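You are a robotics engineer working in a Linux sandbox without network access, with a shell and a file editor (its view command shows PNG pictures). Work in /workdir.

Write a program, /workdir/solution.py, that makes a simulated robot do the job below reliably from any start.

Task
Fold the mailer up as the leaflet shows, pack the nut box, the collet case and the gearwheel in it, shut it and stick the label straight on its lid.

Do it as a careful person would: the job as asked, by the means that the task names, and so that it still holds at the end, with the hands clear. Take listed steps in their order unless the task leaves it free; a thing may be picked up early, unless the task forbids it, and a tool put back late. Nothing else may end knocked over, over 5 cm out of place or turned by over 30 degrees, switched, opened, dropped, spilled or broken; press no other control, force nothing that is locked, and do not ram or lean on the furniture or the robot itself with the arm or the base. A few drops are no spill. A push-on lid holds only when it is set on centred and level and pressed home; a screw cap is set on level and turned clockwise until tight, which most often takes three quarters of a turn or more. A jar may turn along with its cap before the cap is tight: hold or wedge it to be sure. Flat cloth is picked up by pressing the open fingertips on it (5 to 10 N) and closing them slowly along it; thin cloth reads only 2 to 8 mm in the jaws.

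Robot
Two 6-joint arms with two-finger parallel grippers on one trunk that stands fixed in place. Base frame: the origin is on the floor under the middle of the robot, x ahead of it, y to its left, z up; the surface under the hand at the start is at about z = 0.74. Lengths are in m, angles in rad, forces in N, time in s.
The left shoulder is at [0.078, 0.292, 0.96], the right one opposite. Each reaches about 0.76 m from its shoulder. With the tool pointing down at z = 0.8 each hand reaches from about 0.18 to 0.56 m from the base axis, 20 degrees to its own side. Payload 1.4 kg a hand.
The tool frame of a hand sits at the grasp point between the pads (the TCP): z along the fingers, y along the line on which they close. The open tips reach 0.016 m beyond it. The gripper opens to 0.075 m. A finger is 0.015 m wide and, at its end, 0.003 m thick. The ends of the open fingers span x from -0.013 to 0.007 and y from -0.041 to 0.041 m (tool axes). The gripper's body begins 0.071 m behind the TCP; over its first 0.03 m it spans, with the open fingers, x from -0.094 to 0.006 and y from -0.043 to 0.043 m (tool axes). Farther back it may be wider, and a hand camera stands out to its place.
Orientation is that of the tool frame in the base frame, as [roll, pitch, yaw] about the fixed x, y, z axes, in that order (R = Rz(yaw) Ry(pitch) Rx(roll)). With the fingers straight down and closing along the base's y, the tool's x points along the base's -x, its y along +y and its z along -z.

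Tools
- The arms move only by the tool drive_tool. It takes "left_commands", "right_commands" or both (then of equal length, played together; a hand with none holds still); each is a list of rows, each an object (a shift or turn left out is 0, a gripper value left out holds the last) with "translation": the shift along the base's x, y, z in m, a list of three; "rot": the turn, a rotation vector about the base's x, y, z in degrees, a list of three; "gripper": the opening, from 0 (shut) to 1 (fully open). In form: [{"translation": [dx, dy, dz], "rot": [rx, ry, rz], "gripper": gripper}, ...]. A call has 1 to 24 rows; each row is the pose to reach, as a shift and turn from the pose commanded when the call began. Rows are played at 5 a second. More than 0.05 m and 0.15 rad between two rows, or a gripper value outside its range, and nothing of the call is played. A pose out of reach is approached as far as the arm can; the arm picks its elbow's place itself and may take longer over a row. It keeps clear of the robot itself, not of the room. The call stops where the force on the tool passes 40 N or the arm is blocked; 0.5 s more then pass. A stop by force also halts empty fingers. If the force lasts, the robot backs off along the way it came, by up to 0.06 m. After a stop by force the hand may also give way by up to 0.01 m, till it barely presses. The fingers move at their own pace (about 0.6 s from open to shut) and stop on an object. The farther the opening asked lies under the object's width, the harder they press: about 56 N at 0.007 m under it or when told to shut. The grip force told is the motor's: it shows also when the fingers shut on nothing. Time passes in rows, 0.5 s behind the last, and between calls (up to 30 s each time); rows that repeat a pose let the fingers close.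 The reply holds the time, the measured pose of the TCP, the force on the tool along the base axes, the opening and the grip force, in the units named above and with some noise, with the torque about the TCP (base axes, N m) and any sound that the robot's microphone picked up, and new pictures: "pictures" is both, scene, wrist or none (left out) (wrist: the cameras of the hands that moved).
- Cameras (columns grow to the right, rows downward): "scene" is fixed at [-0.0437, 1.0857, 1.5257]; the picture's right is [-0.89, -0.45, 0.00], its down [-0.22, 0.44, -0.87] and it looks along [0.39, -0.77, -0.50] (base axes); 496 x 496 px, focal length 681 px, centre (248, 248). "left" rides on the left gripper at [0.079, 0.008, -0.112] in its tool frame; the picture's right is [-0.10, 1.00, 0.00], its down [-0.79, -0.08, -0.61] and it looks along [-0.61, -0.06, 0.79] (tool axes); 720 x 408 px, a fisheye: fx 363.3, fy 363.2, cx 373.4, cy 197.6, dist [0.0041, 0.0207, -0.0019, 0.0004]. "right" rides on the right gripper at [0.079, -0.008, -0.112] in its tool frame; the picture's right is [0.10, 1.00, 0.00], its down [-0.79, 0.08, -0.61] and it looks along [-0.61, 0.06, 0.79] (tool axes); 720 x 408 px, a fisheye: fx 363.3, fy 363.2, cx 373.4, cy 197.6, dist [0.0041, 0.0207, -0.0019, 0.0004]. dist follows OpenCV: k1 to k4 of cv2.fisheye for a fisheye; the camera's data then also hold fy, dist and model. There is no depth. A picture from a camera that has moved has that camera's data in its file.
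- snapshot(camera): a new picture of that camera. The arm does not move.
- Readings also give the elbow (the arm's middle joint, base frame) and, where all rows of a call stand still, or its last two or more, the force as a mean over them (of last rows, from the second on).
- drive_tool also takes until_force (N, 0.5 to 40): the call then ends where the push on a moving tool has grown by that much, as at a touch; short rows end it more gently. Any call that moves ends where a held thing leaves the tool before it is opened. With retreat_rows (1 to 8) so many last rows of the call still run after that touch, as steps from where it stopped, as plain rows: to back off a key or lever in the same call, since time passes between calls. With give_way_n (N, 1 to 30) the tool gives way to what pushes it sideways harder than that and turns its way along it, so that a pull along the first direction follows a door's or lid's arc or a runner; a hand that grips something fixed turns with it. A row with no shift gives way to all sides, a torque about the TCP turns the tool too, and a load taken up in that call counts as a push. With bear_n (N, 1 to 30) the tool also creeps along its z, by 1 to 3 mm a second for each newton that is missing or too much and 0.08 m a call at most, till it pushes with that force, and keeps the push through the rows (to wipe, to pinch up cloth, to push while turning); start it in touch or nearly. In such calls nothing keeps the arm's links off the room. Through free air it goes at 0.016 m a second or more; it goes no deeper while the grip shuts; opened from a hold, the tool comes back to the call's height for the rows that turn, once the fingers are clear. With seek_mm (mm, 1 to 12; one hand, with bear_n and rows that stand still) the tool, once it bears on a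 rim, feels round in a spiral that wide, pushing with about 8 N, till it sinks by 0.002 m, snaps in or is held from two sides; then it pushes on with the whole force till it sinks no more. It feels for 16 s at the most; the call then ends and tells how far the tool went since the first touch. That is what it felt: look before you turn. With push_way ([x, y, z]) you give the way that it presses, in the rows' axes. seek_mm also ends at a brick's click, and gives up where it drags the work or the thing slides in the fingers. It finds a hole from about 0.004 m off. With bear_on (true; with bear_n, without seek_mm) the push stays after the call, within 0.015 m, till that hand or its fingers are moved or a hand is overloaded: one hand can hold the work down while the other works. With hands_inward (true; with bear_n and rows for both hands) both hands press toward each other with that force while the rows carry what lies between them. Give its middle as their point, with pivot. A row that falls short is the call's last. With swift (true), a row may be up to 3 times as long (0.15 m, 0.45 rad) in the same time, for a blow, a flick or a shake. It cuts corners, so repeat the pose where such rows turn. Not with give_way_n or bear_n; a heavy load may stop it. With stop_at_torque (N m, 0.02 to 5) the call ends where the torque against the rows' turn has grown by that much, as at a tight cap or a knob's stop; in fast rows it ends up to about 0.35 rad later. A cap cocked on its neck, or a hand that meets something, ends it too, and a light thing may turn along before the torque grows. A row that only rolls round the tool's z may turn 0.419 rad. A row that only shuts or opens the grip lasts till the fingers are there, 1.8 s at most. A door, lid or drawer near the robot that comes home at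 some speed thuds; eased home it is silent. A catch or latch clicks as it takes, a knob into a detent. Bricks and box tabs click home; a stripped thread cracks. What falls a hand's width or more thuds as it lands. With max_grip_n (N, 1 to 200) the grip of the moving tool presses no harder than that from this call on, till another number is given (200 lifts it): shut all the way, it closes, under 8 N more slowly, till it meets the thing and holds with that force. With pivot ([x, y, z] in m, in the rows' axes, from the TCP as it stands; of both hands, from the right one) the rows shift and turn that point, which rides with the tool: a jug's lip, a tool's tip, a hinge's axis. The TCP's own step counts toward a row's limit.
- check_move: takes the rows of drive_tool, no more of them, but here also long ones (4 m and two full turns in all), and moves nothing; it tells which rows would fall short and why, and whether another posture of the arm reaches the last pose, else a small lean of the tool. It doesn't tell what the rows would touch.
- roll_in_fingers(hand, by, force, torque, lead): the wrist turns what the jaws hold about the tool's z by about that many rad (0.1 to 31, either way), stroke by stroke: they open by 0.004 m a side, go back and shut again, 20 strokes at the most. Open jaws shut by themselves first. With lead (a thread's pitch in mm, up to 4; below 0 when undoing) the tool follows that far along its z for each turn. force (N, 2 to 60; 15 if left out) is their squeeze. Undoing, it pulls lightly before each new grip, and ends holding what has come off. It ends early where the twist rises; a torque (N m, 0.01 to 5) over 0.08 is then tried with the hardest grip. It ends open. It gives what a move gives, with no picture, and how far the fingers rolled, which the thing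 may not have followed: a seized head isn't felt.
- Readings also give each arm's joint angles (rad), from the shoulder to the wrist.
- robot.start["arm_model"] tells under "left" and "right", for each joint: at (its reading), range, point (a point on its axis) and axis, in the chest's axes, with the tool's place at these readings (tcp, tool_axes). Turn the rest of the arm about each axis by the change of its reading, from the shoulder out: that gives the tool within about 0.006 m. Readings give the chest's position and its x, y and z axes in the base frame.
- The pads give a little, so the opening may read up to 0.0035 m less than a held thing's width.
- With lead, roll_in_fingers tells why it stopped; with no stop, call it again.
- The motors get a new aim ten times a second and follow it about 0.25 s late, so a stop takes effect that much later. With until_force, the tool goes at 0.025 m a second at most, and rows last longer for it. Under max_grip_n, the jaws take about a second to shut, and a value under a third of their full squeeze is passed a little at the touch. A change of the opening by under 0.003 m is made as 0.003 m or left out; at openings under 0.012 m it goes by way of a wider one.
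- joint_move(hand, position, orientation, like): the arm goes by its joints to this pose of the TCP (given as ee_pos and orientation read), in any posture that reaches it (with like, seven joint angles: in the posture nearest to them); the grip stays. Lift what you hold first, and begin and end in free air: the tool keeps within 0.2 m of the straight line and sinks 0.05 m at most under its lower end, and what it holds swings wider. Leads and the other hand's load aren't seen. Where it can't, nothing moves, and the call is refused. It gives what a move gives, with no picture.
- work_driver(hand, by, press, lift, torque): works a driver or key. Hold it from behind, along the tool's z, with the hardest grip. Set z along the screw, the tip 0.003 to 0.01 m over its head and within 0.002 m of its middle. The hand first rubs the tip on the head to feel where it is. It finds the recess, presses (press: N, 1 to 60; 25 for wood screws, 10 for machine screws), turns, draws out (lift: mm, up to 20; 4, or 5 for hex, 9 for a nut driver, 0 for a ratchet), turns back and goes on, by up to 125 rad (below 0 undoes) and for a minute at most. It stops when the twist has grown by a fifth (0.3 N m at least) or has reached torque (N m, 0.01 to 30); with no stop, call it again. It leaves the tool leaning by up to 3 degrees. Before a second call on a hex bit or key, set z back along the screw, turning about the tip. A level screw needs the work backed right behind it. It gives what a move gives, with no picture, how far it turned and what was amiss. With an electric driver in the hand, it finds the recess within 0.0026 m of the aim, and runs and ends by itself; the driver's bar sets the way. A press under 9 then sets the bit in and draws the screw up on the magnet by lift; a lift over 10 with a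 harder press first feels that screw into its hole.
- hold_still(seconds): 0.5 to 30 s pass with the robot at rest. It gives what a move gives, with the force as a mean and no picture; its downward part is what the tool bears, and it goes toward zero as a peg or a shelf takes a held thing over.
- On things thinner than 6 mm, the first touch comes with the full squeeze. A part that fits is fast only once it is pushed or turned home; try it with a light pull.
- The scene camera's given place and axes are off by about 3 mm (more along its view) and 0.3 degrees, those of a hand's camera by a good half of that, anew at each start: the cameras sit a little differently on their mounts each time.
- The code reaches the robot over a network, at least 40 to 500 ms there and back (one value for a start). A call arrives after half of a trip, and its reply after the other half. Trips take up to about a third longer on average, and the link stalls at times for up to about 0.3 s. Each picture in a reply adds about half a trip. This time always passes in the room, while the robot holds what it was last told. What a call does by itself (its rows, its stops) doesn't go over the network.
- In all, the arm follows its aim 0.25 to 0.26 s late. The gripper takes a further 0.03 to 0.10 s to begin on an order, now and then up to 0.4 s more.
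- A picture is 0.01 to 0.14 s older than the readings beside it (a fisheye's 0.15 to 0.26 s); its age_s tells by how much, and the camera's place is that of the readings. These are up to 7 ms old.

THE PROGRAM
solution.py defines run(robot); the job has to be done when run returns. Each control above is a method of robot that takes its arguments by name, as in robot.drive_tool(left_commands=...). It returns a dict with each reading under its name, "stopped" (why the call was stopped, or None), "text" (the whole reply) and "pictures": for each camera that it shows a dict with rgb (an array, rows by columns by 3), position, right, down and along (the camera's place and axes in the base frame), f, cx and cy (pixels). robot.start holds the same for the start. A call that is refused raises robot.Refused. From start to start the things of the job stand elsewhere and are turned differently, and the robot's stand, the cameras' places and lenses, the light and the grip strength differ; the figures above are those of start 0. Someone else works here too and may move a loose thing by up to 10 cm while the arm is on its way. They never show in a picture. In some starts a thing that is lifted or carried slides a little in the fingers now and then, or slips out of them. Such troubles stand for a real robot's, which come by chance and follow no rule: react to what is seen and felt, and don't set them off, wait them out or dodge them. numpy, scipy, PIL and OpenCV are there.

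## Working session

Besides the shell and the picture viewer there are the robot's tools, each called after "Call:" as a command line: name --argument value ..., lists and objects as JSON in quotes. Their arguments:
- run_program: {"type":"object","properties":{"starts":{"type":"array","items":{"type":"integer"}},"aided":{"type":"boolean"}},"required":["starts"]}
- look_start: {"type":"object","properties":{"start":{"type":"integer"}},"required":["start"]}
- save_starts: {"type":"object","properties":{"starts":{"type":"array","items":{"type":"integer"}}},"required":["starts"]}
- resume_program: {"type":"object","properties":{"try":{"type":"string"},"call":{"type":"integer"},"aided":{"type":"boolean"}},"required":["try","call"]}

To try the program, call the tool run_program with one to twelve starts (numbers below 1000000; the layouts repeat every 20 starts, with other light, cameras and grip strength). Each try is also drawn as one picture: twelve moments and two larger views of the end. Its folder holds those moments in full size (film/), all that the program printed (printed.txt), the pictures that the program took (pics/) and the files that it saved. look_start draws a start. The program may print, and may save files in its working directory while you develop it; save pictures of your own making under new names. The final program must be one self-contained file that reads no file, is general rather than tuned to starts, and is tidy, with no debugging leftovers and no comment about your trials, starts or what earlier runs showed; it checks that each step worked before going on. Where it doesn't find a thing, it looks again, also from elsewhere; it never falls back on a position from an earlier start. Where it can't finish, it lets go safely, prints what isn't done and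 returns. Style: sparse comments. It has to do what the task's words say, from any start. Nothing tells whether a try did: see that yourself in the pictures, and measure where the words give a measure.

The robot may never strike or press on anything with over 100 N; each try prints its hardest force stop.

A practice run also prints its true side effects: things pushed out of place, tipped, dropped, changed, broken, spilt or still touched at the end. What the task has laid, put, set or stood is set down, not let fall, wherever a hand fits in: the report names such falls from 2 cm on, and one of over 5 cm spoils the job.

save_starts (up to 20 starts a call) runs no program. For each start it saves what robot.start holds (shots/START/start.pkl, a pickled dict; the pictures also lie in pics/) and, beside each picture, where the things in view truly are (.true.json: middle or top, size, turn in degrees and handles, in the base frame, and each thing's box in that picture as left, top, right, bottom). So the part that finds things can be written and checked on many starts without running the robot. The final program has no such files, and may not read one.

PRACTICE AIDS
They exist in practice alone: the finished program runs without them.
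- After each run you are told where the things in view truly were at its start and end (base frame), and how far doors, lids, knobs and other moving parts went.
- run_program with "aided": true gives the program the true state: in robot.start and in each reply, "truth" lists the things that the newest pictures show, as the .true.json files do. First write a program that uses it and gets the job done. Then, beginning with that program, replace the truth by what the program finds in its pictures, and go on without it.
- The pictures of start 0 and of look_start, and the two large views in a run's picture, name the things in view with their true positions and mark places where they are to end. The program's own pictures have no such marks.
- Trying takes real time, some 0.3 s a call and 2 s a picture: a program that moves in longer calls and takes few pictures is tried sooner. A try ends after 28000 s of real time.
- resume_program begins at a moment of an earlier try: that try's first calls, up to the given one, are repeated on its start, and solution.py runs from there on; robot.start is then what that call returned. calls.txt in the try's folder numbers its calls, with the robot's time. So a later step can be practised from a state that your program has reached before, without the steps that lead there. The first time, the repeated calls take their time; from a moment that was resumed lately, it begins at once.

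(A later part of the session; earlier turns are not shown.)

```bash
cd /workdir/dev; cat ops.py ops2.py
```

```text
OTHER={'left':'right','right':'left'}; SIDE={'left':1,'right':-1}
NAMES={'front wall':'front','back wall':'back','lid':'lid','tuck flap':'flap'}
for _w,_n in(('left','L'),('right','R')):
    NAMES.update({f'{_w} front ear':'front ear'+_n,f'{_w} back ear':'back ear'+_n,f'{_w} outer wall':'outer'+_n,f'{_w} wall top':'top'+_n,f'{_w} inner wall':'inner'+_n,f'{_w} lid wing':'wing'+_n})
def sin(a): return math.sin(math.radians(a))
def cos(a): return math.cos(math.radians(a))
class Job:
    def __init__(s,b,F,folds=None): s.b=b; s.F=F; s.folds=dict(folds or {})
    def A(s,x,y,z,*a,**k): return s.F@aim(np.array([x,y,z])/1e3,*a,**k)
    def V(s,*v): return s.F[:3,:3]@v
    def P(s,h,p,R,t):
        s.b.at[h]=np.array(t)/1e3; return s.F@pose((np.array(p,float)-R@t)/1e3,R)
    def go(s,h,G=None,g=None,f=None,**kw):
        a={h:G,'g'+h[0]:None if g is None else (np.array(g)/75).clip(0,1)}
        if np.ndim(a['g'+h[0]])==0 and g is not None: a['g'+h[0]]=float(a['g'+h[0]])
        if f is not None: a['f'+h[0]]=np.array(f,float)@s.F[:3,:3].T
        return s.b.go(**a,**kw)
    def lag(s,h): b=s.b; return 1e3*s.F[:3,:3].T@(apply(b.goal[h],b.at[h])-apply(b.true(h),b.at[h]))
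    def op(s,h): return s.b.last[h+'_opening']*1e3
    def grip(s,h): return s.b.last[h+'_gripper_force']
    def wait(s,t): s.b.last=dict(s.b.last,**s.b.r.hold_still(seconds=t)); s.b.n+=1; s.b.heard+=[l for l in s.b.last['text'].split('\n') if l.startswith('heard')]
    def look(s,cam,move=True):
        s.b.snap(cam); seen={}; m=''
        for t in s.b.last['truth']:
            if t['name']=='mailer':
                m=f"M {t['centre']} {t['yaw']+90:.0f} {t['tilt']}"
                if move: s.F=pose([t['centre'][0],t['centre'][1],0.74],rz(t['yaw']+90))
            elif t['name'][7:] in NAMES and 'now' in t: seen[NAMES[t['name'][7:]]]=t['now']
        s.folds.update(seen)
        return m+' '+' '.join(f"{k.replace('front ear','fe').replace('back ear','be')} {v:.0f}" for k,v in sorted(seen.items()) if abs(v)>1.5)
    def see(s,tag,h,cam=None,move=False):
        b=s.b; p=1e3*apply(inv(s.F),apply(b.true(h),b.at[h])); g=1e3*apply(inv(s.F),apply(b.goal[h],b.at[h])); f=s.F[:3,:3].T@b.push(h)
        n=lambda v,k:','.join(f'{x:.{k}f}' for x in v)
        print(f'{tag} n{b.n} p {n(p,0)} lag {n(g-p,0)} F {n(f,1)} op {s.op(h):.1f} g {s.grip(h)}','' if cam is False else '| '+s.look(cam or h,move))
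    def save(s,name): checkpoint(s.b,name,F=s.F,folds=s.folds,at=s.b.at)
    def press(s,h,x,y,az,pitch,force=22,spin=0):
        s.b.at[h]=TIP; s.held=np.array([x,y]); G=lambda z,d=0:pose(-d*s.A(x,y,z,az,pitch,0,spin)[:3,2])@s.A(x,y,z,az,pitch,0,spin)
        s.go(h,[G(50,0.06),G(10)],0,hold=1,max_grip_n=30)
        T,Jm=s.b.ch[h].jac(s.b.q(h)); force=min(force,4.0/np.abs(Jm[2,3:]+np.cross(Jm[3:,3:].T,T[:3,:3]@TIP)[:,2]).max())
        for k in range(3):
            s.go(h,G(3),f=(0,0,-4),hold=2); s.go(h,G(3),f=(0,0,-force),hold=5,ramp=5)
            s.see(f'hold {s.b.last[h+"_wrist_force"]}',h,False)
            if not s.b.last['stopped']: break
            force*=0.8
    def release(s,h):
        b=s.b; s.go(h,f=(0,0,0),G=b.goal[h],hold=2); s.go(h,pose([0,0,0.047]-0.06*b.goal[h][:3,2])@b.goal[h])
    def arc(s,h,W,T,A,f,tol=0.002,tries=4,most=8,gain=150):
        b=s.b
        for k in range(tries):
            s.go(h,[W(a) for a in A],f=[f*T(a) for a in A],hold=2); A=A[-1:]
            lag=(apply(b.goal[h],b.at[h])-apply(b.true(h),b.at[h]))@s.V(*T(A[0]))
            f=min(f+max(lag,-0.005)*gain,most); print(f'   arc lag {lag*1e3:.1f} f {f:.1f}')
            if lag<tol: break
        return f
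    def pad(s,h,hinge,az,sg,op,pitch):
        Z=rz(az); u=lambda a:Z@[cos(a),0,sin(a)]
        def P(a,r,lean,dz=0,dy=0):
            R=Z@ry(-lean)@rz(sg*90)@ry(-pitch)@DOWN
            return s.P(h,np.r_[hinge,dz]+r*u(a)+Z@[0,dy,0],R,np.array([4 if pitch>0 else -3,np.sign((Z.T@R[:,1])[0])*op/2,16]))
        def aimed(f,a,r):
            d=Z.T@(np.r_[s.held-hinge,0]-r*u(a)); return f+Z[:,1]*(Z[:,0]@f)*d[1]/d[0]
        return u,P,aimed
    def carry(s,h,hinge,az,sg,length,top,lean=lambda a:-8,pitch=0,side=0,op=40,push=7,wait=8,stops=()):
        u,P,aimed=s.pad(h,hinge,az,sg,op,pitch); l0=lean(0)
        force=lambda a:aimed(-push*u(a)+(0.5+a/60)*u(a+90),a,length)
        s.go(h,P(0,length+8,l0,50,side),op,f=(0,0,0),hold=2,max_grip_n=40); s.go(h,P(0,length+8,l0,5,side),hold=1)
        s.go(h,P(0,length+7,l0,0,side),f=(0,0,-4),hold=2)
        s.go(h,[P(0,length+3,l0),P(0,length,l0)],f=aimed(-push*u(0),0,length)+[0,0,-4],hold=3,step=0.005); s.see('contact',h,False)
        s.go(h,P(1,length,l0),f=aimed(-push*u(0),0,length),hold=1); A=[2,3.5,5,6.5,8]+list(range(11,top+1,3)); i=0
        for e in list(stops)+[top]:
            B=[a for a in A[i:] if a<=e]; i+=len(B)
            s.go(h,[P(a,length,lean(a)) for a in B],f=[force(a) for a in B],hold=1); s.see(f' {B[-1]}',h); a=B[-1]
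            if s.grip(h)<0.4 and a<60: print('SLIPPED'); break
        s.wait(wait)
        s.go(h,P(a,length,lean(a)),f=(0,0,0),hold=1)
        s.go(h,[P(x,length+4+2*k,lean(x)) for k,x in enumerate(np.linspace(a,a*0.6,5))])
        s.go(h,pose(-0.05*s.b.goal[h][:3,2])@s.b.goal[h],hold=1); s.see('rest',h,move=True)
    def seat(s,h,hinge,az,sg,length,a0,top,pitch=0,op=40,lean=-8):
        u,P,aimed=s.pad(h,hinge,az,sg,op,pitch)
        W=lambda a:P(a,length,lean,1.5-13) if a<85 else P(a,length-14,lean,1.5)
        s.go(h,[P(a0-10,length+10,lean,50),P(a0-10,length+10,lean,-min(12,(length+10)*sin(a0-10)-3))],op,hold=1,max_grip_n=40)
        s.go(h,W(a0),f=aimed(-(3*cos(a0)+2)*u(0),a0,length),hold=1)
        A=np.arange(a0+5,min(top,80)+1,5.)
        s.go(h,[W(a) for a in A],f=[aimed(-(3*cos(a)+2.5)*u(0),a,length) for a in A],hold=1); s.see('seat',h)
        return W,lambda a:u(a+90)
def resume(robot):
    b=Bot(robot); restore(b,CP); b.at=CP.get('at',b.at); return b,Job(b,CP['F'],CP.get('folds'))
def flick(s,h,hinge,az,sg,length,top,pitch=0,side=0,op=20,push=8,wait=4,lean=-5):
    u,P,aimed=s.pad(h,hinge,az,sg,op,pitch)
    force=lambda a:aimed(-push*u(a)+(2+a/60)*u(a+90),a,length)
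    s.go(h,P(0,length+8,lean,50,side),op,f=(0,0,0),hold=2,max_grip_n=40); s.go(h,P(0,length+8,lean,5,side),hold=1)
    s.go(h,P(0,length+7,lean,0,side),f=(0,0,-5),hold=2)
    s.go(h,[P(0,length+3,lean),P(0,length,lean)],f=aimed(-push*u(0),0,length)+[0,0,-5],hold=3,step=0.005); s.see('contact',h,False)
    A=[0,3,7]+list(range(12,top+1,6))
    s.go(h,[P(a,length,lean) for a in A],f=[force(a) for a in A],hold=1); s.see('top',h); a=A[-1]
    s.wait(wait); s.see('held',h,False)
    s.go(h,P(a,length,lean),f=(0,0,0),hold=1)
    s.go(h,[P(x,length+4+k,lean,0,side*k/4) for k,x in enumerate(np.linspace(a,a*0.4,5))],hold=1); s.see('rest',h,move=True)
def hook(s,h,hinge,az,sg,length,a0,top,op=30):
    u,P,aimed=s.pad(h,hinge,az,sg,op,0); lean=lambda a:max(-8,a-52)
    def W(a,r=length,d=10,dy=0): G=P(a,r,lean(a),0,dy); return pose(d/1e3*G[:3,2])@G
    s.go(h,W(a0,length+7,min(10,length*sin(a0)-1),-8),op,hold=2)
    force=lambda a:aimed(-(2*cos(a)+2.5)*u(lean(a)),a,length)
    s.go(h,W(a0,d=min(10,length*sin(a0))),f=force(a0),hold=2); s.see('seat',h)
    for A in(np.arange(a0+5,50,5.),np.arange(50,top+1,5.)):
        s.go(h,[W(a) for a in A],f=[force(a) for a in A],hold=1); s.see(f' {A[-1]:.0f}',h)
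    s.wait(8)
    s.go(h,[W(a,length+2) for a in np.linspace(top,top*0.55,4)],f=[(0,0,0)],hold=1); s.go(h,W(top*0.45,length+5,5,-3),hold=1); s.see('rest',h)
    s.go(h,W(top*0.45,length+5,-15,-3)); s.go(h,pose(s.V(-0.05,-0.04,0.04))@s.b.goal[h],hold=1); s.see('off',h,move=True)
class Edge:
    """Poses that put a point of the outer pad on the free edge of a panel."""
    def __init__(s,j,h,hinge,az,length,pitch,op=40):
        s.j=j; s.h=h; s.hinge=np.array(hinge,float); s.Z=rz(az); s.length=length; s.pitch=pitch; s.op=op
        s.sg=-1 if az%360 in(90,180) else 1; s.off=np.zeros(3)
    def u(s,a): return s.Z@[cos(a),0,sin(a)]
    def at(s,a,lean,depth=0,out=0,up=0,op=None):
        R=s.Z@ry(lean)@rz(s.sg*90)@ry(-s.pitch)@DOWN; op=s.op if op is None else op
        t=np.array([(4 if s.pitch>0 else -3)-depth/3,np.sign((s.Z.T@R[:,1])[0])*op/2,16-depth])
        return s.j.P(s.h,np.r_[s.hinge,up]+s.length*s.u(a)+out*s.u(0)+s.off,R,t)
    def zero(s,*axes):
        d=-s.j.lag(s.h)
        for v in axes: s.off=s.off+v*np.clip(v@d,-7,7)
        print('   off',np.round(s.off,1))
    def force(s,a,push,lift=0):
        f=-push*s.u(a)+lift*s.u(a+90)
        if s.j.held is None: return f
        d=s.Z.T@(np.r_[s.j.held-s.hinge,0]-s.length*s.u(a)); return f+s.Z[:,1]*(s.Z[:,0]@f)*d[1]/d[0]
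    def pry(s,top=45,lean=12,push=7):
        j,h=s.j,s.h; down=np.array([0,0,-6])
        j.go(h,s.at(0,lean,0,8,50),s.op,f=(0,0,0),hold=2,max_grip_n=40); j.go(h,s.at(0,lean,0,8,5),hold=1)
        j.go(h,s.at(0,lean,0,7),f=down,hold=2)
        j.go(h,[s.at(0,lean,0,3),s.at(0,lean)],f=s.force(0,push)+down,hold=3,step=0.005); j.see('contact',h,False)
        A=[0,1,3,6]+list(range(10,top+1,5))
        j.go(h,[s.at(a,lean) for a in A],f=[s.force(a,push,1+a/40) for a in A],hold=1); ok=j.grip(h)>0.6; j.see('top',h)
        if ok: j.wait(2)
        j.go(h,s.at(top,lean),f=(0,0,0),hold=1)
        j.go(h,[s.at(a,lean,0,2+3*k) for k,a in enumerate(np.linspace(top,top*0.5,5))],hold=1); j.see('rest',h,move=True)
        return ok
    def seat(s,a0,top,lean=12,push=3):
        j,h=s.j,s.h; s.depth=d=float(np.clip(s.length*sin(a0)-3,2,22))
        j.go(h,[s.at(a0,lean,d,14,d+5),s.at(a0,lean,d,14,1)],s.op,f=(0,0,0),hold=1,max_grip_n=40)
        j.go(h,s.at(a0,lean,d,0,1),f=s.force(0,push+2*cos(a0)),hold=2)
        A=np.linspace(a0,top,int((top-a0)/5)+2)[1:]
        j.go(h,[s.at(a,lean,d,0,1) for a in A],f=[s.force(a/2,push*cos(a)+2.5,1) for a in A],hold=1); j.see('seat',h)
    def grab(s,a0,lean=12,force=25):
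        j,h=s.j,s.h; a=90-lean; s.seat(a0,a,lean)
        O=np.linspace(s.op,6,6)
        j.go(h,[s.at(a,lean,s.depth,0,1,o) for o in O],O,f=(0,0,0),hold=1)
        j.go(h,g=0,hold=5,max_grip_n=force); j.see('grab',h)
        return j.op(h)>1.2
Job.held=None
def hinge_turn(j,h,key,a0,A):
    G=j.b.goal[h]; T=lambda a:frames(j.F,dict(j.folds,**{key:a}))[key]; L=inv(T(a0))@G
    return [T(a)@L for a in A]
class Grip:
    """A pinch on the faces of a panel: fingertips at xy, pointing along az (both on the flat blank)."""
    def __init__(s,j,h,key,xy,az,flip=None):
        s.j=j; s.h=h; s.key=key; d=np.array([cos(az),sin(az),0]); best=[]
        for f in([flip] if flip else(1,-1)):
            y=np.array([0,0,f*1.]); R=np.c_[np.cross(y,d),y,d]; s.L=pose(np.r_[xy,1.5]/1e3-R@TIP,R)
            q,e=j.b.ch[h].ik(s.at(),j.b.q(h)); best.append((e*100+abs(q[5])*0.1,f,s.L))
        s.L=min(best)[2]
    def at(s,back=0,**folds): return frames(s.j.F,dict(s.j.folds,**folds))[s.key]@s.L@pose([0,0,-back/1e3])
    def take(s,op=40,force=30,back=45):
        j,h=s.j,s.h; j.b.at[h]=TIP
        j.go(h,s.at(back),op,f=(0,0,0),hold=1,max_grip_n=force); j.go(h,s.at(),hold=2); j.go(h,g=0,hold=5); j.see('take',h)
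        return j.op(h)>1.2
    def fold(s,key,A,**kw): return s.j.go(s.h,[s.at(**{key:a}) for a in A],**kw)
def drop(j,h,op=40,back=60):
    j.go(h,j.b.goal[h],f=(0,0,0)); j.go(h,g=op,hold=3); j.go(h,j.b.goal[h]@pose([0,0,-back/1e3]))
```

```bash
cd /workdir/dev; cat ops3.py ops4.py e16.py mk pr
```

```text
def front_wall(j):
    b=j.b; h='right'
    j.press('left',25,70,-90,38)
    Edge(j,h,(-51.5,-25),180,65,8).pry()
    e=Edge(j,h,(-51.5,-48),180,65,26,op=60); e.seat(max(j.folds.get('front',0),7),78,lean=8)
    e.length=50; W=lambda a:e.at(a,8); T=lambda a:e.u(a+90)
    f=j.arc(h,W,T,[90,110,120,132,140,147],4,0.001,5,12,700); j.see(f'f {f:.1f}',h); j.wait(8)
    j.go(h,[W(a) for a in(110,85,68)],f=(0,0,0),hold=2,ramp=1)
    j.go(h,e.at(68,8,0,0,70),hold=1); j.see('rest',h,move=True)
    j.release('left')
def wing_lift(j):
    b=j.b; h='right'
    j.go(h,j.A(100,-160,130,0,15),30)
    j.press('left',150,10,-70,32)
    e=Edge(j,h,(178,-72.5),-90,55.5,14); e.pry(35)
    a0=max(j.folds.get('wingR',0),6); d=55.5*sin(a0)+1.5
    j.go(h,e.at(a0,12,d,10),40,f=(0,0,-3),hold=1,max_grip_n=7)
    j.go(h,e.at(a0,12,d),f=e.force(0,5)+[0,0,-2],hold=2)
    K=[(a,np.interp(a,[20,55],[12,35]),np.interp(a,[a0,30,55],[d,d,20])) for a in np.linspace(a0,55,9)[1:]]
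    j.go(h,[e.at(a,l,d) for a,l,d in K],f=[e.force(a/2,np.interp(a,[10,40],[5,2]),0.7) for a,_,_ in K],hold=1); j.see('seat',h)
    O=np.linspace(40,6,4); j.go(h,[e.at(55,35,20,0,1,o) for o in O],O,f=[(0,0,0)],hold=1); j.go(h,g=0,hold=4); j.see('grab',h); assert j.op(h)>1
    j.release('left'); j.press('left',-3,45,-90,35,18)
    def W(a,w,d):
        z=np.array([-sin(d),cos(d),0]); y=np.array([0,0,1.]); R=np.c_[np.cross(y,z),y,z]; b.at[h]=np.array([-0.003,0,0.008])
        return frames(j.F,{'back':a,'wingR':w})['wingR']@pose(np.array([0.177,-0.116,0.0015])-R@b.at[h],R)
    T=lambda a:np.array([-sin(a),0,cos(a)])
    L=lambda a:W(a,np.interp(a,[0,55,88],[55,42,8]),np.interp(a,[0,88],[-14,44]))
    for A in([2,5,8,12,16,20,25,30],np.arange(35,66,5.),np.arange(68,89,4.)):
        j.go(h,[L(a) for a in A],f=[(1+a/100)*T(a) for a in A],hold=1); j.see(f' {A[-1]}',h)
    j.go(h,W(88,-3,44),hold=2,max_grip_n=20); j.see(' flat',h); j.wait(5)
    j.go(h,[W(80,-3,44),W(72,0,44),W(66,3,42)],f=[(0,0,0)],hold=1)
    j.go(h,g=60,hold=2); j.go(h,pose(-0.05*b.goal[h][:3,2])@b.goal[h],hold=1); j.see('rest',h,move=True)
    j.release('left')
def hook(j):
    b=j.b; h='right'; a=j.folds['back']; y=5
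    j.press('left',0,188,-90,38,20)
    def P(r,t,yaw,p,d=0): return j.P(h,(51.5+r*cos(t),y,1.5+r*sin(t)),rz(yaw)@ry(-p)@DOWN,np.array([4,0,16.-d]))
    T=lambda a:np.array([-sin(a),0,cos(a)])
    j.go(h,[P(245,a+20,20,30),P(245,a+5,20,30)],0,max_grip_n=20); j.go(h,P(240,a,20,np.interp(a,[40,75],[34,22]),28),hold=1)
    A=np.linspace(a,100,9); W=[P(222-(t-a)/20,t,20-(t-a)/4,np.interp(t,[40,75,100],[32,20,4]),28) for t in A]
    j.go(h,W,f=[0.9*T(t)-np.interp(t,[50,80],[1,0])*np.array([cos(t),0,sin(t)]) for t in A],step=0.03,hold=1); j.see(' up',h,'scene')
    Ws=[(192,110),(150,108),(105,112),(97,125),(75,122),(57,120)]
    j.go(h,[P(r,t,0,0) for r,t in Ws],f=1.8*T(120),ramp=3,step=0.012,hold=1)
    f=j.arc(h,lambda t:P(55,t,0,0),T,[125,130,136,142],4,0.001,5,12,700); j.see(f' f {f:.1f}',h,'scene')
    j.wait(8)
    j.go(h,[P(58,115,0,0),P(65,95,0,0),P(90,80,0,0),P(130,70,0,5),P(190,66,0,15),P(250,68,10,25)],f=[(0,0,0)],step=0.02,hold=1); j.see('rest',h,'scene')
def tilt(yaw,az,p,sg=-1):
    yaw,az=-sg*yaw,-sg*az
    return rotv(np.radians(p)*np.array([sin(az),-cos(az),0]))@rz(yaw)@DOWN
_z=np.arange(16,-45,-2.); _x=np.interp(-_z,[-16,0,20,44],[-9,-22,-42,-75]); _t=np.interp(-_z,[-16,0,20,44],[3,6,10,17])
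SHUT=np.array([(x0+(4-x0)*u,s*t,z) for z,x0,t in zip(_z,_x,_t) for u in np.linspace(0,1,7) for s in(1,-1)])/1e3
def touch(j,h,key,xy,R,gap=0,inside=False,**folds):
    """The shut fingers, turned by R, resting against the panel's outer (or inner) face with their tip over xy."""
    T=frames(np.eye(4),dict(j.folds,**folds))[key]; poly=PANELS[key][3][:,:2].astype(np.float32); s=-1 if inside else 1
    G=pose(apply(T,[xy[0]/1e3,xy[1]/1e3,0.003*inside])-R@TIP,R); P=apply(inv(T)@G,SHUT)
    k=max((i for i,p in enumerate(P) if cv2.pointPolygonTest(poly,(float(p[0]),float(p[1])),False)>0),key=lambda i:s*P[i,2])
    G[:3,3]-=T[:3,2]*(P[k,2]-0.003*inside+s*gap/1e3); j.b.at[h]=TIP
    return j.F@G,s*T[:3,2]
def ear(j,h,end,top=143):
    sg=SIDE[h]; key=end+' ear'+'RL'[sg>0]; ex=1 if end=='back' else -1; a0=j.folds[end]
    if end=='front': R=lambda w:tilt(np.interp(w,[0,60],[115,92]),87,45,sg)
    else: R=lambda w:tilt(*[np.interp(w,[-8,20,50,90,120,143],v) for v in([45,28,2,-35,-42,-60],[90,80,70,55,56,50],[38,50,52,52,53,48])],sg)
    W=lambda w,gap=0:touch(j,h,key,(ex*(51.5+np.interp(w,[45,130],[13,17 if ex<0 else 25])),sg*119),R(w),gap,**{key:w,end:np.interp(w,[0,35],[a0,90])})
    w0=j.folds.get(key,0); G=W(w0,10)[0]; j.go(h,[pose(-0.05*G[:3,2]+[0,0,0.02])@G,G],0,f=(0,0,0),hold=1,max_grip_n=20); j.see('by',h)
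    for A in([w0,10,20,30],[45,60],[75,90],[105,120,130,top]):
        j.go(h,[W(w)[0] for w in A],f=[W(w)[1]*(0.7+w/150) for w in A],step=0.01,hold=1); j.see(f' {A[-1]}',h,'scene')
    j.wait(7); j.see('held',h)
    j.go(h,[W(w)[0] for w in(120,100,80,68)]+[W(64,4)[0]],f=[(0,0,0)],step=0.02)
    G=j.b.goal[h]; j.go(h,pose(-0.05*G[:3,2]+j.V(0,0,0.03))@G,hold=1); j.see('rest',h,move=True)
def inner_up(j,h):
    sg=SIDE[h]; n='RL'[sg>0]
    e=Edge(j,h,(-33,sg*151.7),sg*90,66.4,10)
    if j.folds.get('inner'+n,0)<12: e.pry()
    e.seat(max(j.folds.get('inner'+n,0)+j.folds.get('top'+n,0),8),90,lean=5); j.wait(4)
    j.go(h,[e.at(a,5,e.depth,2) for a in(75,60,48)]+[e.at(45,5,0,8,30)],f=(0,0,0),ramp=1); j.see('inner',h,move=True)
def side_folds(n,o,t):
    top=float(np.interp(t,[0,50,120,150,180],[0,4,25,50,90])); return {'outer'+n:o,'top'+n:top,'inner'+n:t-top}
def outer_up(j,h):
    sg=SIDE[h]; n='RL'[sg>0]; key='inner'+n; t0=j.folds[key]+j.folds.get('top'+n,0)
    def W(o,t,d,back=0):
        T=frames(j.F,side_folds(n,o,t))[key]; z=np.array([sin(d),-sg*cos(d),0]); y=np.array([0,0,-sg*1.]); R=np.c_[np.cross(y,z),y,z]
        return T@pose(np.array([-0.012,sg*0.196,0.0015])-R@TIP,R)@pose([0,0,-back/1e3])
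    j.b.at[h]=TIP; j.go(h,W(0,t0,12,40),30,f=(0,0,0),hold=1,max_grip_n=12); j.go(h,W(0,t0,12),hold=1); j.go(h,g=0,hold=5); j.see('take',h,False)
    K=[(0,t0+10),(5,70),(15,72),(30,65),(45,55),(60,43),(75,30),(88,20)]
    j.go(h,[W(o,t,np.interp(o,[0,45],[12,28])) for o,t in K],f=[(0,-sg*1.0*sin(o),1.0*cos(o)) for o,t in K],step=0.015,hold=1); j.see('up',h); j.wait(5)
    j.go(h,[W(75,28,28),W(60,35,28),W(52,38,28)],f=[(0,0,0)],step=0.02); j.go(h,g=30,hold=3); j.go(h,W(52,38,28,40),hold=1); j.see('rest',h)
def roll_over(j,h):
    sg=SIDE[h]; n='RL'[sg>0]; key='inner'+n; t0=j.folds[key]+j.folds.get('top'+n,0); o0=j.folds['outer'+n]
    R=lambda roll,p=33:rx(-sg*roll)@ry(-p)@DOWN
    W=lambda o,t,roll,gap=0:touch(j,h,key,(-5,sg*195),R(roll),gap,**side_folds(n,o,t))
    G=W(o0,t0,25,8)[0]; j.go(h,[pose([0,sg*0.01,0.04])@G,G],0,f=(0,0,0),hold=1,max_grip_n=30)
    K=[(o0+3,t0+10,25),(o0+8,65,20),(o0+12,85,15),(o0+12,105,10),(o0+12,168-o0-2,5)]
    j.go(h,[W(*k)[0] for k in K],f=[W(*k)[1]*0.7 for k in K],step=0.015,hold=1); j.see('over',h); o,t=K[-1][:2]
    j.save('h')
    def S(o,t,roll=None,op=None):
        T=frames(np.eye(4),side_folds(n,o,t)); A=apply(T[key],[0.008,sg*0.197,0])*1e3; B=apply(T['outer'+n],[0.008,sg*0.131,0])*1e3; B[2]=min(B[2],A[2])
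        if roll is None: roll=math.degrees(math.atan2(A[2]-B[2],abs(B[1]-A[1])))
        if op is None: op=np.linalg.norm(A-B)
        return j.P(h,A+[0,0,3*abs(cos(o+t))],R(roll),np.array([-3,-sg*op/2,16.])),op
    def do(K,tag,**kw):
        G=[S(*k) for k in K]; P=[];O=[]; A,a=j.b.goal[h],j.op(h)
        for B,c in G:
            m=max(steps(A,B,0.006,0.1),int(abs(c-a)/8)+1); P+=[lerp(A,B,i/m) for i in range(1,m+1)]; O+=list(np.linspace(a,c,m+1)[1:]); A,a=B,c
        j.go(h,P,O,hold=2,**kw); j.see(tag,h)
    do([(o,t,5,70),(o,t,37,70)],'open',f=(0,0,-0.7))
    do([(o,t),(75,105),(90,92)],'carry',f=(0,-sg*1.2,-0.5))
    do([(90,110),(90,130)],'down',f=(0,-sg*0.7,-1))
    do([(90,150)],'down',f=(0,0,-0.5))
    j.save('i')
    latch(j,h)
def latch(j,h):
    sg=SIDE[h]; W=lambda x,z,p=38:j.P(h,(x,sg*80.5,z),ry(-p)@DOWN,np.array([4,0,16.]))
    j.go(h,W(12,42,33),26,f=(0,0,0),hold=1,max_grip_n=15); j.see('a',h)
    j.go(h,[W(20,26),W(24,16)],hold=2,step=0.005); j.see('b',h)
    j.go(h,g=0,hold=6); j.see('shut',h); print('     ',j.look('scene',False))
    j.go(h,g=14,hold=4); j.go(h,W(24,6),f=(0,0,-10),hold=4); j.see('press',h)
    j.go(h,g=0,hold=6); j.see('shut',h); print('     ',j.look('scene',False))
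    j.go(h,g=30,hold=4); j.go(h,W(24,16),f=(0,0,0),hold=2); j.see('free',h)
def upright(j,h,end):
    sg=SIDE[h]; ex=1 if end=='back' else -1; R=tilt(45,90,50,sg) if ex>0 else tilt(100,87,40,sg)
    W=lambda a,gap=0,y=70:touch(j,h,end,(ex*(51.5+32),sg*y),R,gap,**{end:a}); a=j.folds[end]
    G=pose(j.V(0,sg*0.07,0.01))@W(a,12)[0]; j.go(h,[pose([0,0,0.07])@G,G,W(a,12)[0]],0,f=(0,0,0),hold=1); j.see('by',h,False)
    j.go(h,[W(a)[0],W(93)[0]],f=W(90)[1]*1.5,hold=3,step=0.006); j.see('up',h,'scene')
    j.go(h,[W(a,12)[0],G,pose([0,0,0.07])@G],f=[(0,0,0)],hold=1); j.see('rest',h,'scene')
def flatten(j,h):
    sg=SIDE[h]; key='inner'+'RL'[sg>0]; W=lambda a,gap=0:touch(j,h,key,(-20,sg*200),rx(sg*15)@ry(-10)@DOWN,gap,True,**{key:a})
    a=j.folds[key]; G=W(a,10)[0]; j.go(h,[pose([0,0,0.04])@G,G],0,f=(0,0,0),hold=1,max_grip_n=20)
    A=np.linspace(a,0,6); j.go(h,[W(a)[0] for a in A],f=[W(a)[1]*1 for a in A]); j.go(h,W(0)[0],f=(0,0,-4),hold=2); j.wait(4)
    j.go(h,[W(10)[0],W(20,8)[0]],f=[(0,0,0)]); j.go(h,pose([0,0,0.07])@j.b.goal[h],hold=1); j.see('flat',h,move=True)
def sweep(j,h,hinge,az,length,a0,top,pitch,lean,deep=18,push=4,wait=6,back=0.62):
    """Shut fingers get under a panel's free edge and push it round."""
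    e=Edge(j,h,hinge,az,length,pitch); d0=min(length*sin(a0)+1.5,deep)
    def W(a,out=0,up=0):
        l=lean(a); d=float(np.interp(a,[52,76],[d0,deep])); e.length=length
        if a>101-l: e.length=length-d; d=0
        return e.at(a,l,d,out,up,-6-0.38*d)
    F=lambda a:e.force(a/2,np.interp(a,[5,45,70],[push,1.5,0]),0)+e.u(a+90)*(0.7+a/200)+[0,0,np.interp(a,[a0,a0+8,70,90],[0,1.8,1.8,0])]
    down=np.array([0,0,-3.*(d0<deep)])
    j.go(h,[W(a0,14,45),W(a0,12,3)],0,f=(0,0,0),hold=1,max_grip_n=20); j.go(h,W(a0,10),f=down,hold=1)
    j.go(h,[W(a0,4),W(a0)],f=e.force(0,push)+down,hold=2,step=0.005); j.see('contact',h,False)
    A=[a0,a0+2,a0+5]+list(np.arange(a0+10,top-3,6))+[top]
    for B in([a for a in A if a<50],[a for a in A if a>=50]): j.go(h,[W(a) for a in B],f=[F(a) for a in B],hold=1); j.see(f' {B[-1]:.0f}',h)
    j.wait(wait)
    j.go(h,[W(a) for a in np.linspace(top,top*back-8,6)],f=[(0,0,0)]); a=top*back-8
    j.go(h,[W(a,10,3),W(a,20,50)],hold=1); j.see('rest',h,move=True)
def crease(j,h):
    sg=SIDE[h]; n='RL'[sg>0]
    sweep(j,h,(-25,sg*151.7),sg*90,66.4,j.folds['inner'+n],170,21,lambda a:np.interp(a,[90,150],[25,10]))
def outer_push(j,h):
    sg=SIDE[h]; n='RL'[sg>0]
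    sweep(j,h,(-28,sg*83.2),sg*90,72.5,3,92,21,lambda a:np.interp(a,[10,45],[25,33]),deep=22,push=6)
def straddle(j,h):
    sg=SIDE[h]; n='RL'[sg>0]; key='inner'+n; t=j.folds[key]+j.folds.get('top'+n,0); o=j.folds['outer'+n]
    R=lambda roll,p=33:rx(-sg*roll)@ry(-p)@DOWN
    def S(o,t,roll=None,op=None):
        T=frames(np.eye(4),side_folds(n,o,t)); A=apply(T[key],[0.008,sg*0.197,0])*1e3; B=apply(T['outer'+n],[0.008,sg*0.131,0])*1e3; B[2]=min(B[2],A[2])
        if roll is None: roll=math.degrees(math.atan2(A[2]-B[2],abs(B[1]-A[1])))
        if op is None: op=np.linalg.norm(A-B)
        return j.P(h,A+[0,0,3*abs(cos(o+t))],R(roll),np.array([-3,-sg*op/2,16.])),op
    def do(K,tag,**kw):
        G=[S(*k) for k in K]; P=[];O=[]; A,a=j.b.goal[h],j.op(h)
        for B,c in G:
            m=max(steps(A,B,0.006,0.1),int(abs(c-a)/8)+1); P+=[lerp(A,B,i/m) for i in range(1,m+1)]; O+=list(np.linspace(a,c,m+1)[1:]); A,a=B,c
        j.go(h,P,O,hold=2,**kw); j.see(tag,h)
    G=S(o,t,37,72)[0]; j.go(h,[pose([0,0,0.02])@G@pose([0,0,-0.05]),G@pose([0,0,-0.012])],72,f=(0,0,0),hold=1,max_grip_n=20); j.see('by',h)
    do([(o,t,37,72),(o+5,t+2)],'on',f=(0,0,-0.5))
    do([(70,t),(90,t)],'carry',f=(0,-sg*1.2,-0.5))
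    do([(90,130)],'down',f=(0,-sg*0.7,-1))
    do([(90,150)],'down',f=(0,0,-0.5))
    j.save('i')
    latch(j,h)
def follow(j,h,W,T,chunks,f,extra=lambda a:0,most=7,gain=0.15,tag=''):
    """Follow an arc in chunks; the push along it adapts to the lag."""
    b=j.b
    for A in chunks:
        for k in range(3):
            j.go(h,[W(a) for a in A],f=[f*T(a)+extra(a) for a in A],hold=1); A=A[-1:]
            lag=1e3*(apply(b.goal[h],b.at[h])-apply(b.true(h),b.at[h]))@j.V(*T(A[0]))
            f=float(np.clip(f+gain*lag,0.5,most)); j.see(f' {tag}{A[0]:.0f} lag {lag:.1f} f {f:.1f}',h,False)
            if lag<6: break
    return f
def outer_push(j,h):
    sg=SIDE[h]; n='RL'[sg>0]; e=Edge(j,h,(-28,sg*83.2),sg*90,72.5,21); T=lambda a:e.u(a+90)
    def W(a,d,l,out=0,up=0):
        e.length=72.5
        if a>103-l: e.length-=d; d=0
        return e.at(a,l,d,out,up,-6-0.38*d)
    for a0,top in((1,50),(None,92)):
        a0=a0 or j.folds['outer'+n]+1; d=min(72.5*sin(a0)+1.5,24); down=np.array([0,0,-3.*(d<24)]); L=lambda a:18 if top<70 else 25
        l=L(0); out=5 if top<70 else 10; up=np.array([0,0,1.])
        j.go(h,[W(a0,d,l,out+4,45),W(a0,d,l,out,5)],0,f=(0,0,0),hold=1,max_grip_n=20)
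        if d<24: j.go(h,W(a0,d,l,out),f=down,hold=1,step=0.001); e.zero(up)
        j.go(h,[W(a0,d,l,out-1),W(a0,d,l,2)],f=e.force(0,5 if top<70 else 3.5)+down*0.6,hold=2,step=0.0015); j.see('contact',h,False)
        if top<70: e.zero(e.u(0))
        A=[a0,a0+2,a0+5]+list(np.arange(a0+10,top-2,5))+[top]; C=[A[:5]]+[A[i:i+3] for i in range(5,len(A),3)]
        follow(j,h,lambda a:W(a,d,L(a)),T,C,2.2,lambda a:e.force(a,np.interp(a,[a0,45,65],[5,2,0])))
        j.see('top',h); j.wait(2 if top<70 else 6)
        a=top*0.62-14; j.go(h,[W(x,d,L(x)) for x in np.linspace(top,a,6)],f=[(0,0,0)])
        j.go(h,[W(a,d,L(a),10,3),W(a,d,25,20,50)],hold=1); j.folds['outer'+n]=0; j.see('rest',h,move=True)
RAIL=np.array([4,0,-65.]); UP=np.array([0,0,1.])
def swing(j,h,hinge,az,length,a0,top,pitch,lean,f0,wait=2,deep=22,most=7,rest=None):
    """Shut fingers take a panel by its free edge and push it round."""
    e=Edge(j,h,hinge,az,length,pitch); T=lambda a:e.u(a+90); flat=a0<6; d0=min(length*sin(a0)+1.5,deep); down=-3.*UP*(d0<deep)
    def W(a,out=0,up=0):
        l=lean(a); d=d0; e.length=length
        if a>103-l: e.length-=d; d=0
        return e.at(a,l,d,out,up,-6-0.38*d)
    out=5 if flat else 10
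    j.go(h,[W(a0,out+4,45),W(a0,out,5)],0,f=(0,0,0),hold=1,max_grip_n=20)
    if d0<deep: j.go(h,W(a0,out),f=down,hold=1,step=0.001); e.zero(UP)
    j.go(h,[W(a0,out-1),W(a0,2)],f=e.force(0,5 if flat else 3.5)+down*0.6,hold=2,step=0.0015); j.see('contact',h,False)
    if flat: e.zero(e.u(0))
    A=[a0,a0+2,a0+5]+list(np.arange(a0+10,top-2,5))+[top]; C=[A[:5]]+[A[i:i+4] for i in range(5,len(A),4)]
    follow(j,h,W,T,C,f0,lambda a:e.force(a,np.interp(a,[a0,45,65],[5 if flat else 3.5,2,0])),most)
    j.see('top',h); j.wait(wait)
    a=rest or top*0.62-14; j.go(h,[W(x) for x in np.linspace(top,a,6)],f=[(0,0,0)])
    j.go(h,[W(a,10,3),W(a,20,50)],hold=1)
def hold_wall(j,h,force=20):
    sg=SIDE[h]; G=lambda z:j.P(h,(-24,sg*80,z),ry(-41)@DOWN,RAIL)
    j.go(h,G(74),30,hold=1,max_grip_n=22); j.go(h,G(69),f=(0,0,-4),step=0.001); j.go(h,g=0,hold=5)
    j.b.twist[h]=j.V(sg*0.7,0,0); j.go(h,G(68),f=(2,0,-force),hold=5); j.held=np.array([-10,sg*80.]); j.see('holder',h)
def side(j,h):
    sg=SIDE[h]; n='RL'[sg>0]
    def get(k): j.folds[k]=0; j.see('rest',h,move=True); return j.folds[k]
    a=j.folds.get('inner'+n,0)
    if a<10: pry(j,h,(-33,sg*153.5),sg*90,64.6,10); a=get('inner'+n); assert a>8
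    swing(j,h,(-25,sg*155.1),sg*90,63,a+1,170,21,lambda a:np.interp(a,[90,150],[25,10]),1.2,6,18); assert get('inner'+n)>70; j.save('n1')
    swing(j,h,(-28,sg*83.2),sg*90,72.5,1,52,21,lambda a:18,2.5); a=get('outer'+n); assert a>8
    swing(j,h,(-28,sg*83.2),sg*90,72.5,a+1,92,21,lambda a:25,2.5,6,24); assert get('outer'+n)>35; j.save('n2')
def latch(j,h):
    sg=SIDE[h]; b=j.b; G=lambda z,y=82:j.P(h,(-24,sg*y,z),ry(-41)@DOWN,RAIL); b.heard.clear()
    j.go(h,j.P(h,(4,sg*76,40),ry(-38)@DOWN,np.array([4,0,16.])),30,f=(0,0,0),hold=1,max_grip_n=4); j.see('a',h)
    j.go(h,G(79,80),hold=1,step=0.006); j.go(h,g=21,hold=3); j.see('b',h)
    j.go(h,G(71),f=(0,0,-4),step=0.001,hold=1); j.go(h,G(70),f=(3,0,-18),hold=4); j.go(h,g=10,hold=6); j.see('in',h)
    for f in(27,30,32,34,34):
        j.go(h,G(70),f=(f/5,0,-f),hold=4); j.wait(2); j.see(f'{f} {b.last[h+"_wrist_force"]}',h)
        if not b.heard: j.go(h,g=20,hold=4); j.wait(2); j.see('open',h)
        if not b.heard: j.go(h,g=10,hold=6); j.see('in',h)
        if b.heard: break
    j.go(h,G(76),f=(0,0,0),hold=3); j.go(h,g=30,hold=3); j.see('free',h)
    return bool(b.heard)
def pry(j,h,hinge,az,length,pitch,top=50,lean=12,push=7):
    """The pad of the open gripper lifts a flat panel by friction on its edge."""
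    e=Edge(j,h,hinge,az,length,pitch); down=-4*UP; W=lambda a,out=0,up=0:e.at(a,lean,0,out,up)
    j.go(h,[W(0,9,50),W(0,6,6)],e.op,f=(0,0,0),hold=1,max_grip_n=40)
    j.go(h,W(0,6),f=down,hold=1,step=0.001); e.zero(UP)
    j.go(h,[W(0,4),W(0,1)],f=e.force(0,push)+down,hold=3,step=0.0015); j.see('contact',h,False); e.zero(e.u(0))
    A=[0,1,3,6]+list(range(10,top+1,5))
    j.go(h,[W(a) for a in A],f=[e.force(a,push,1+a/40) for a in A],hold=1); ok=j.grip(h)>0.6; j.see('top',h)
    if ok: j.wait(2)
    j.go(h,W(top),f=(0,0,0),hold=1)
    j.go(h,[W(a,2+3*k) for k,a in enumerate(np.linspace(top,top*0.5,5))]+[W(top/2,20,35)],hold=1)
    return ok
def run(robot):
    b,j=resume(robot); h='left'; j.held=np.array([-10,-80.])
    try:
        side(j,h)
        straddle(j,h); j.save('o')
    finally: dump(b)
#!/bin/bash
# mk [cp.pkl] files...
cd /workdir/dev
if [[ $1 == *.pkl ]]; then python3 -c "
import pickle,base64;print('import pickle,base64\nCP=pickle.loads(base64.b64decode(%r))'%base64.b64encode(open('$1','rb').read()))" > cp.py; shift; else echo > cp.py; fi
cat kin.py cam.py flat.py arm.py box.py base1.py ops.py ops2.py ops3.py ops4.py cp.py "$@" > ../solution.py; python3 -m py_compile ../solution.py
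#!/bin/bash
# short view of the newest run's print-out
d=$(ls -d /workdir/runs/*/ | tail -1); echo $d; sed 's/ rot \[[^]]*\]//; s/  */ /g; s/\[ /[/g; s/ op 0.0 g [0-9.]*//' $d/printed.txt | grep -v -E '^ (File|~|\^|got =|return )' | cut -c1-${1:-200}
```

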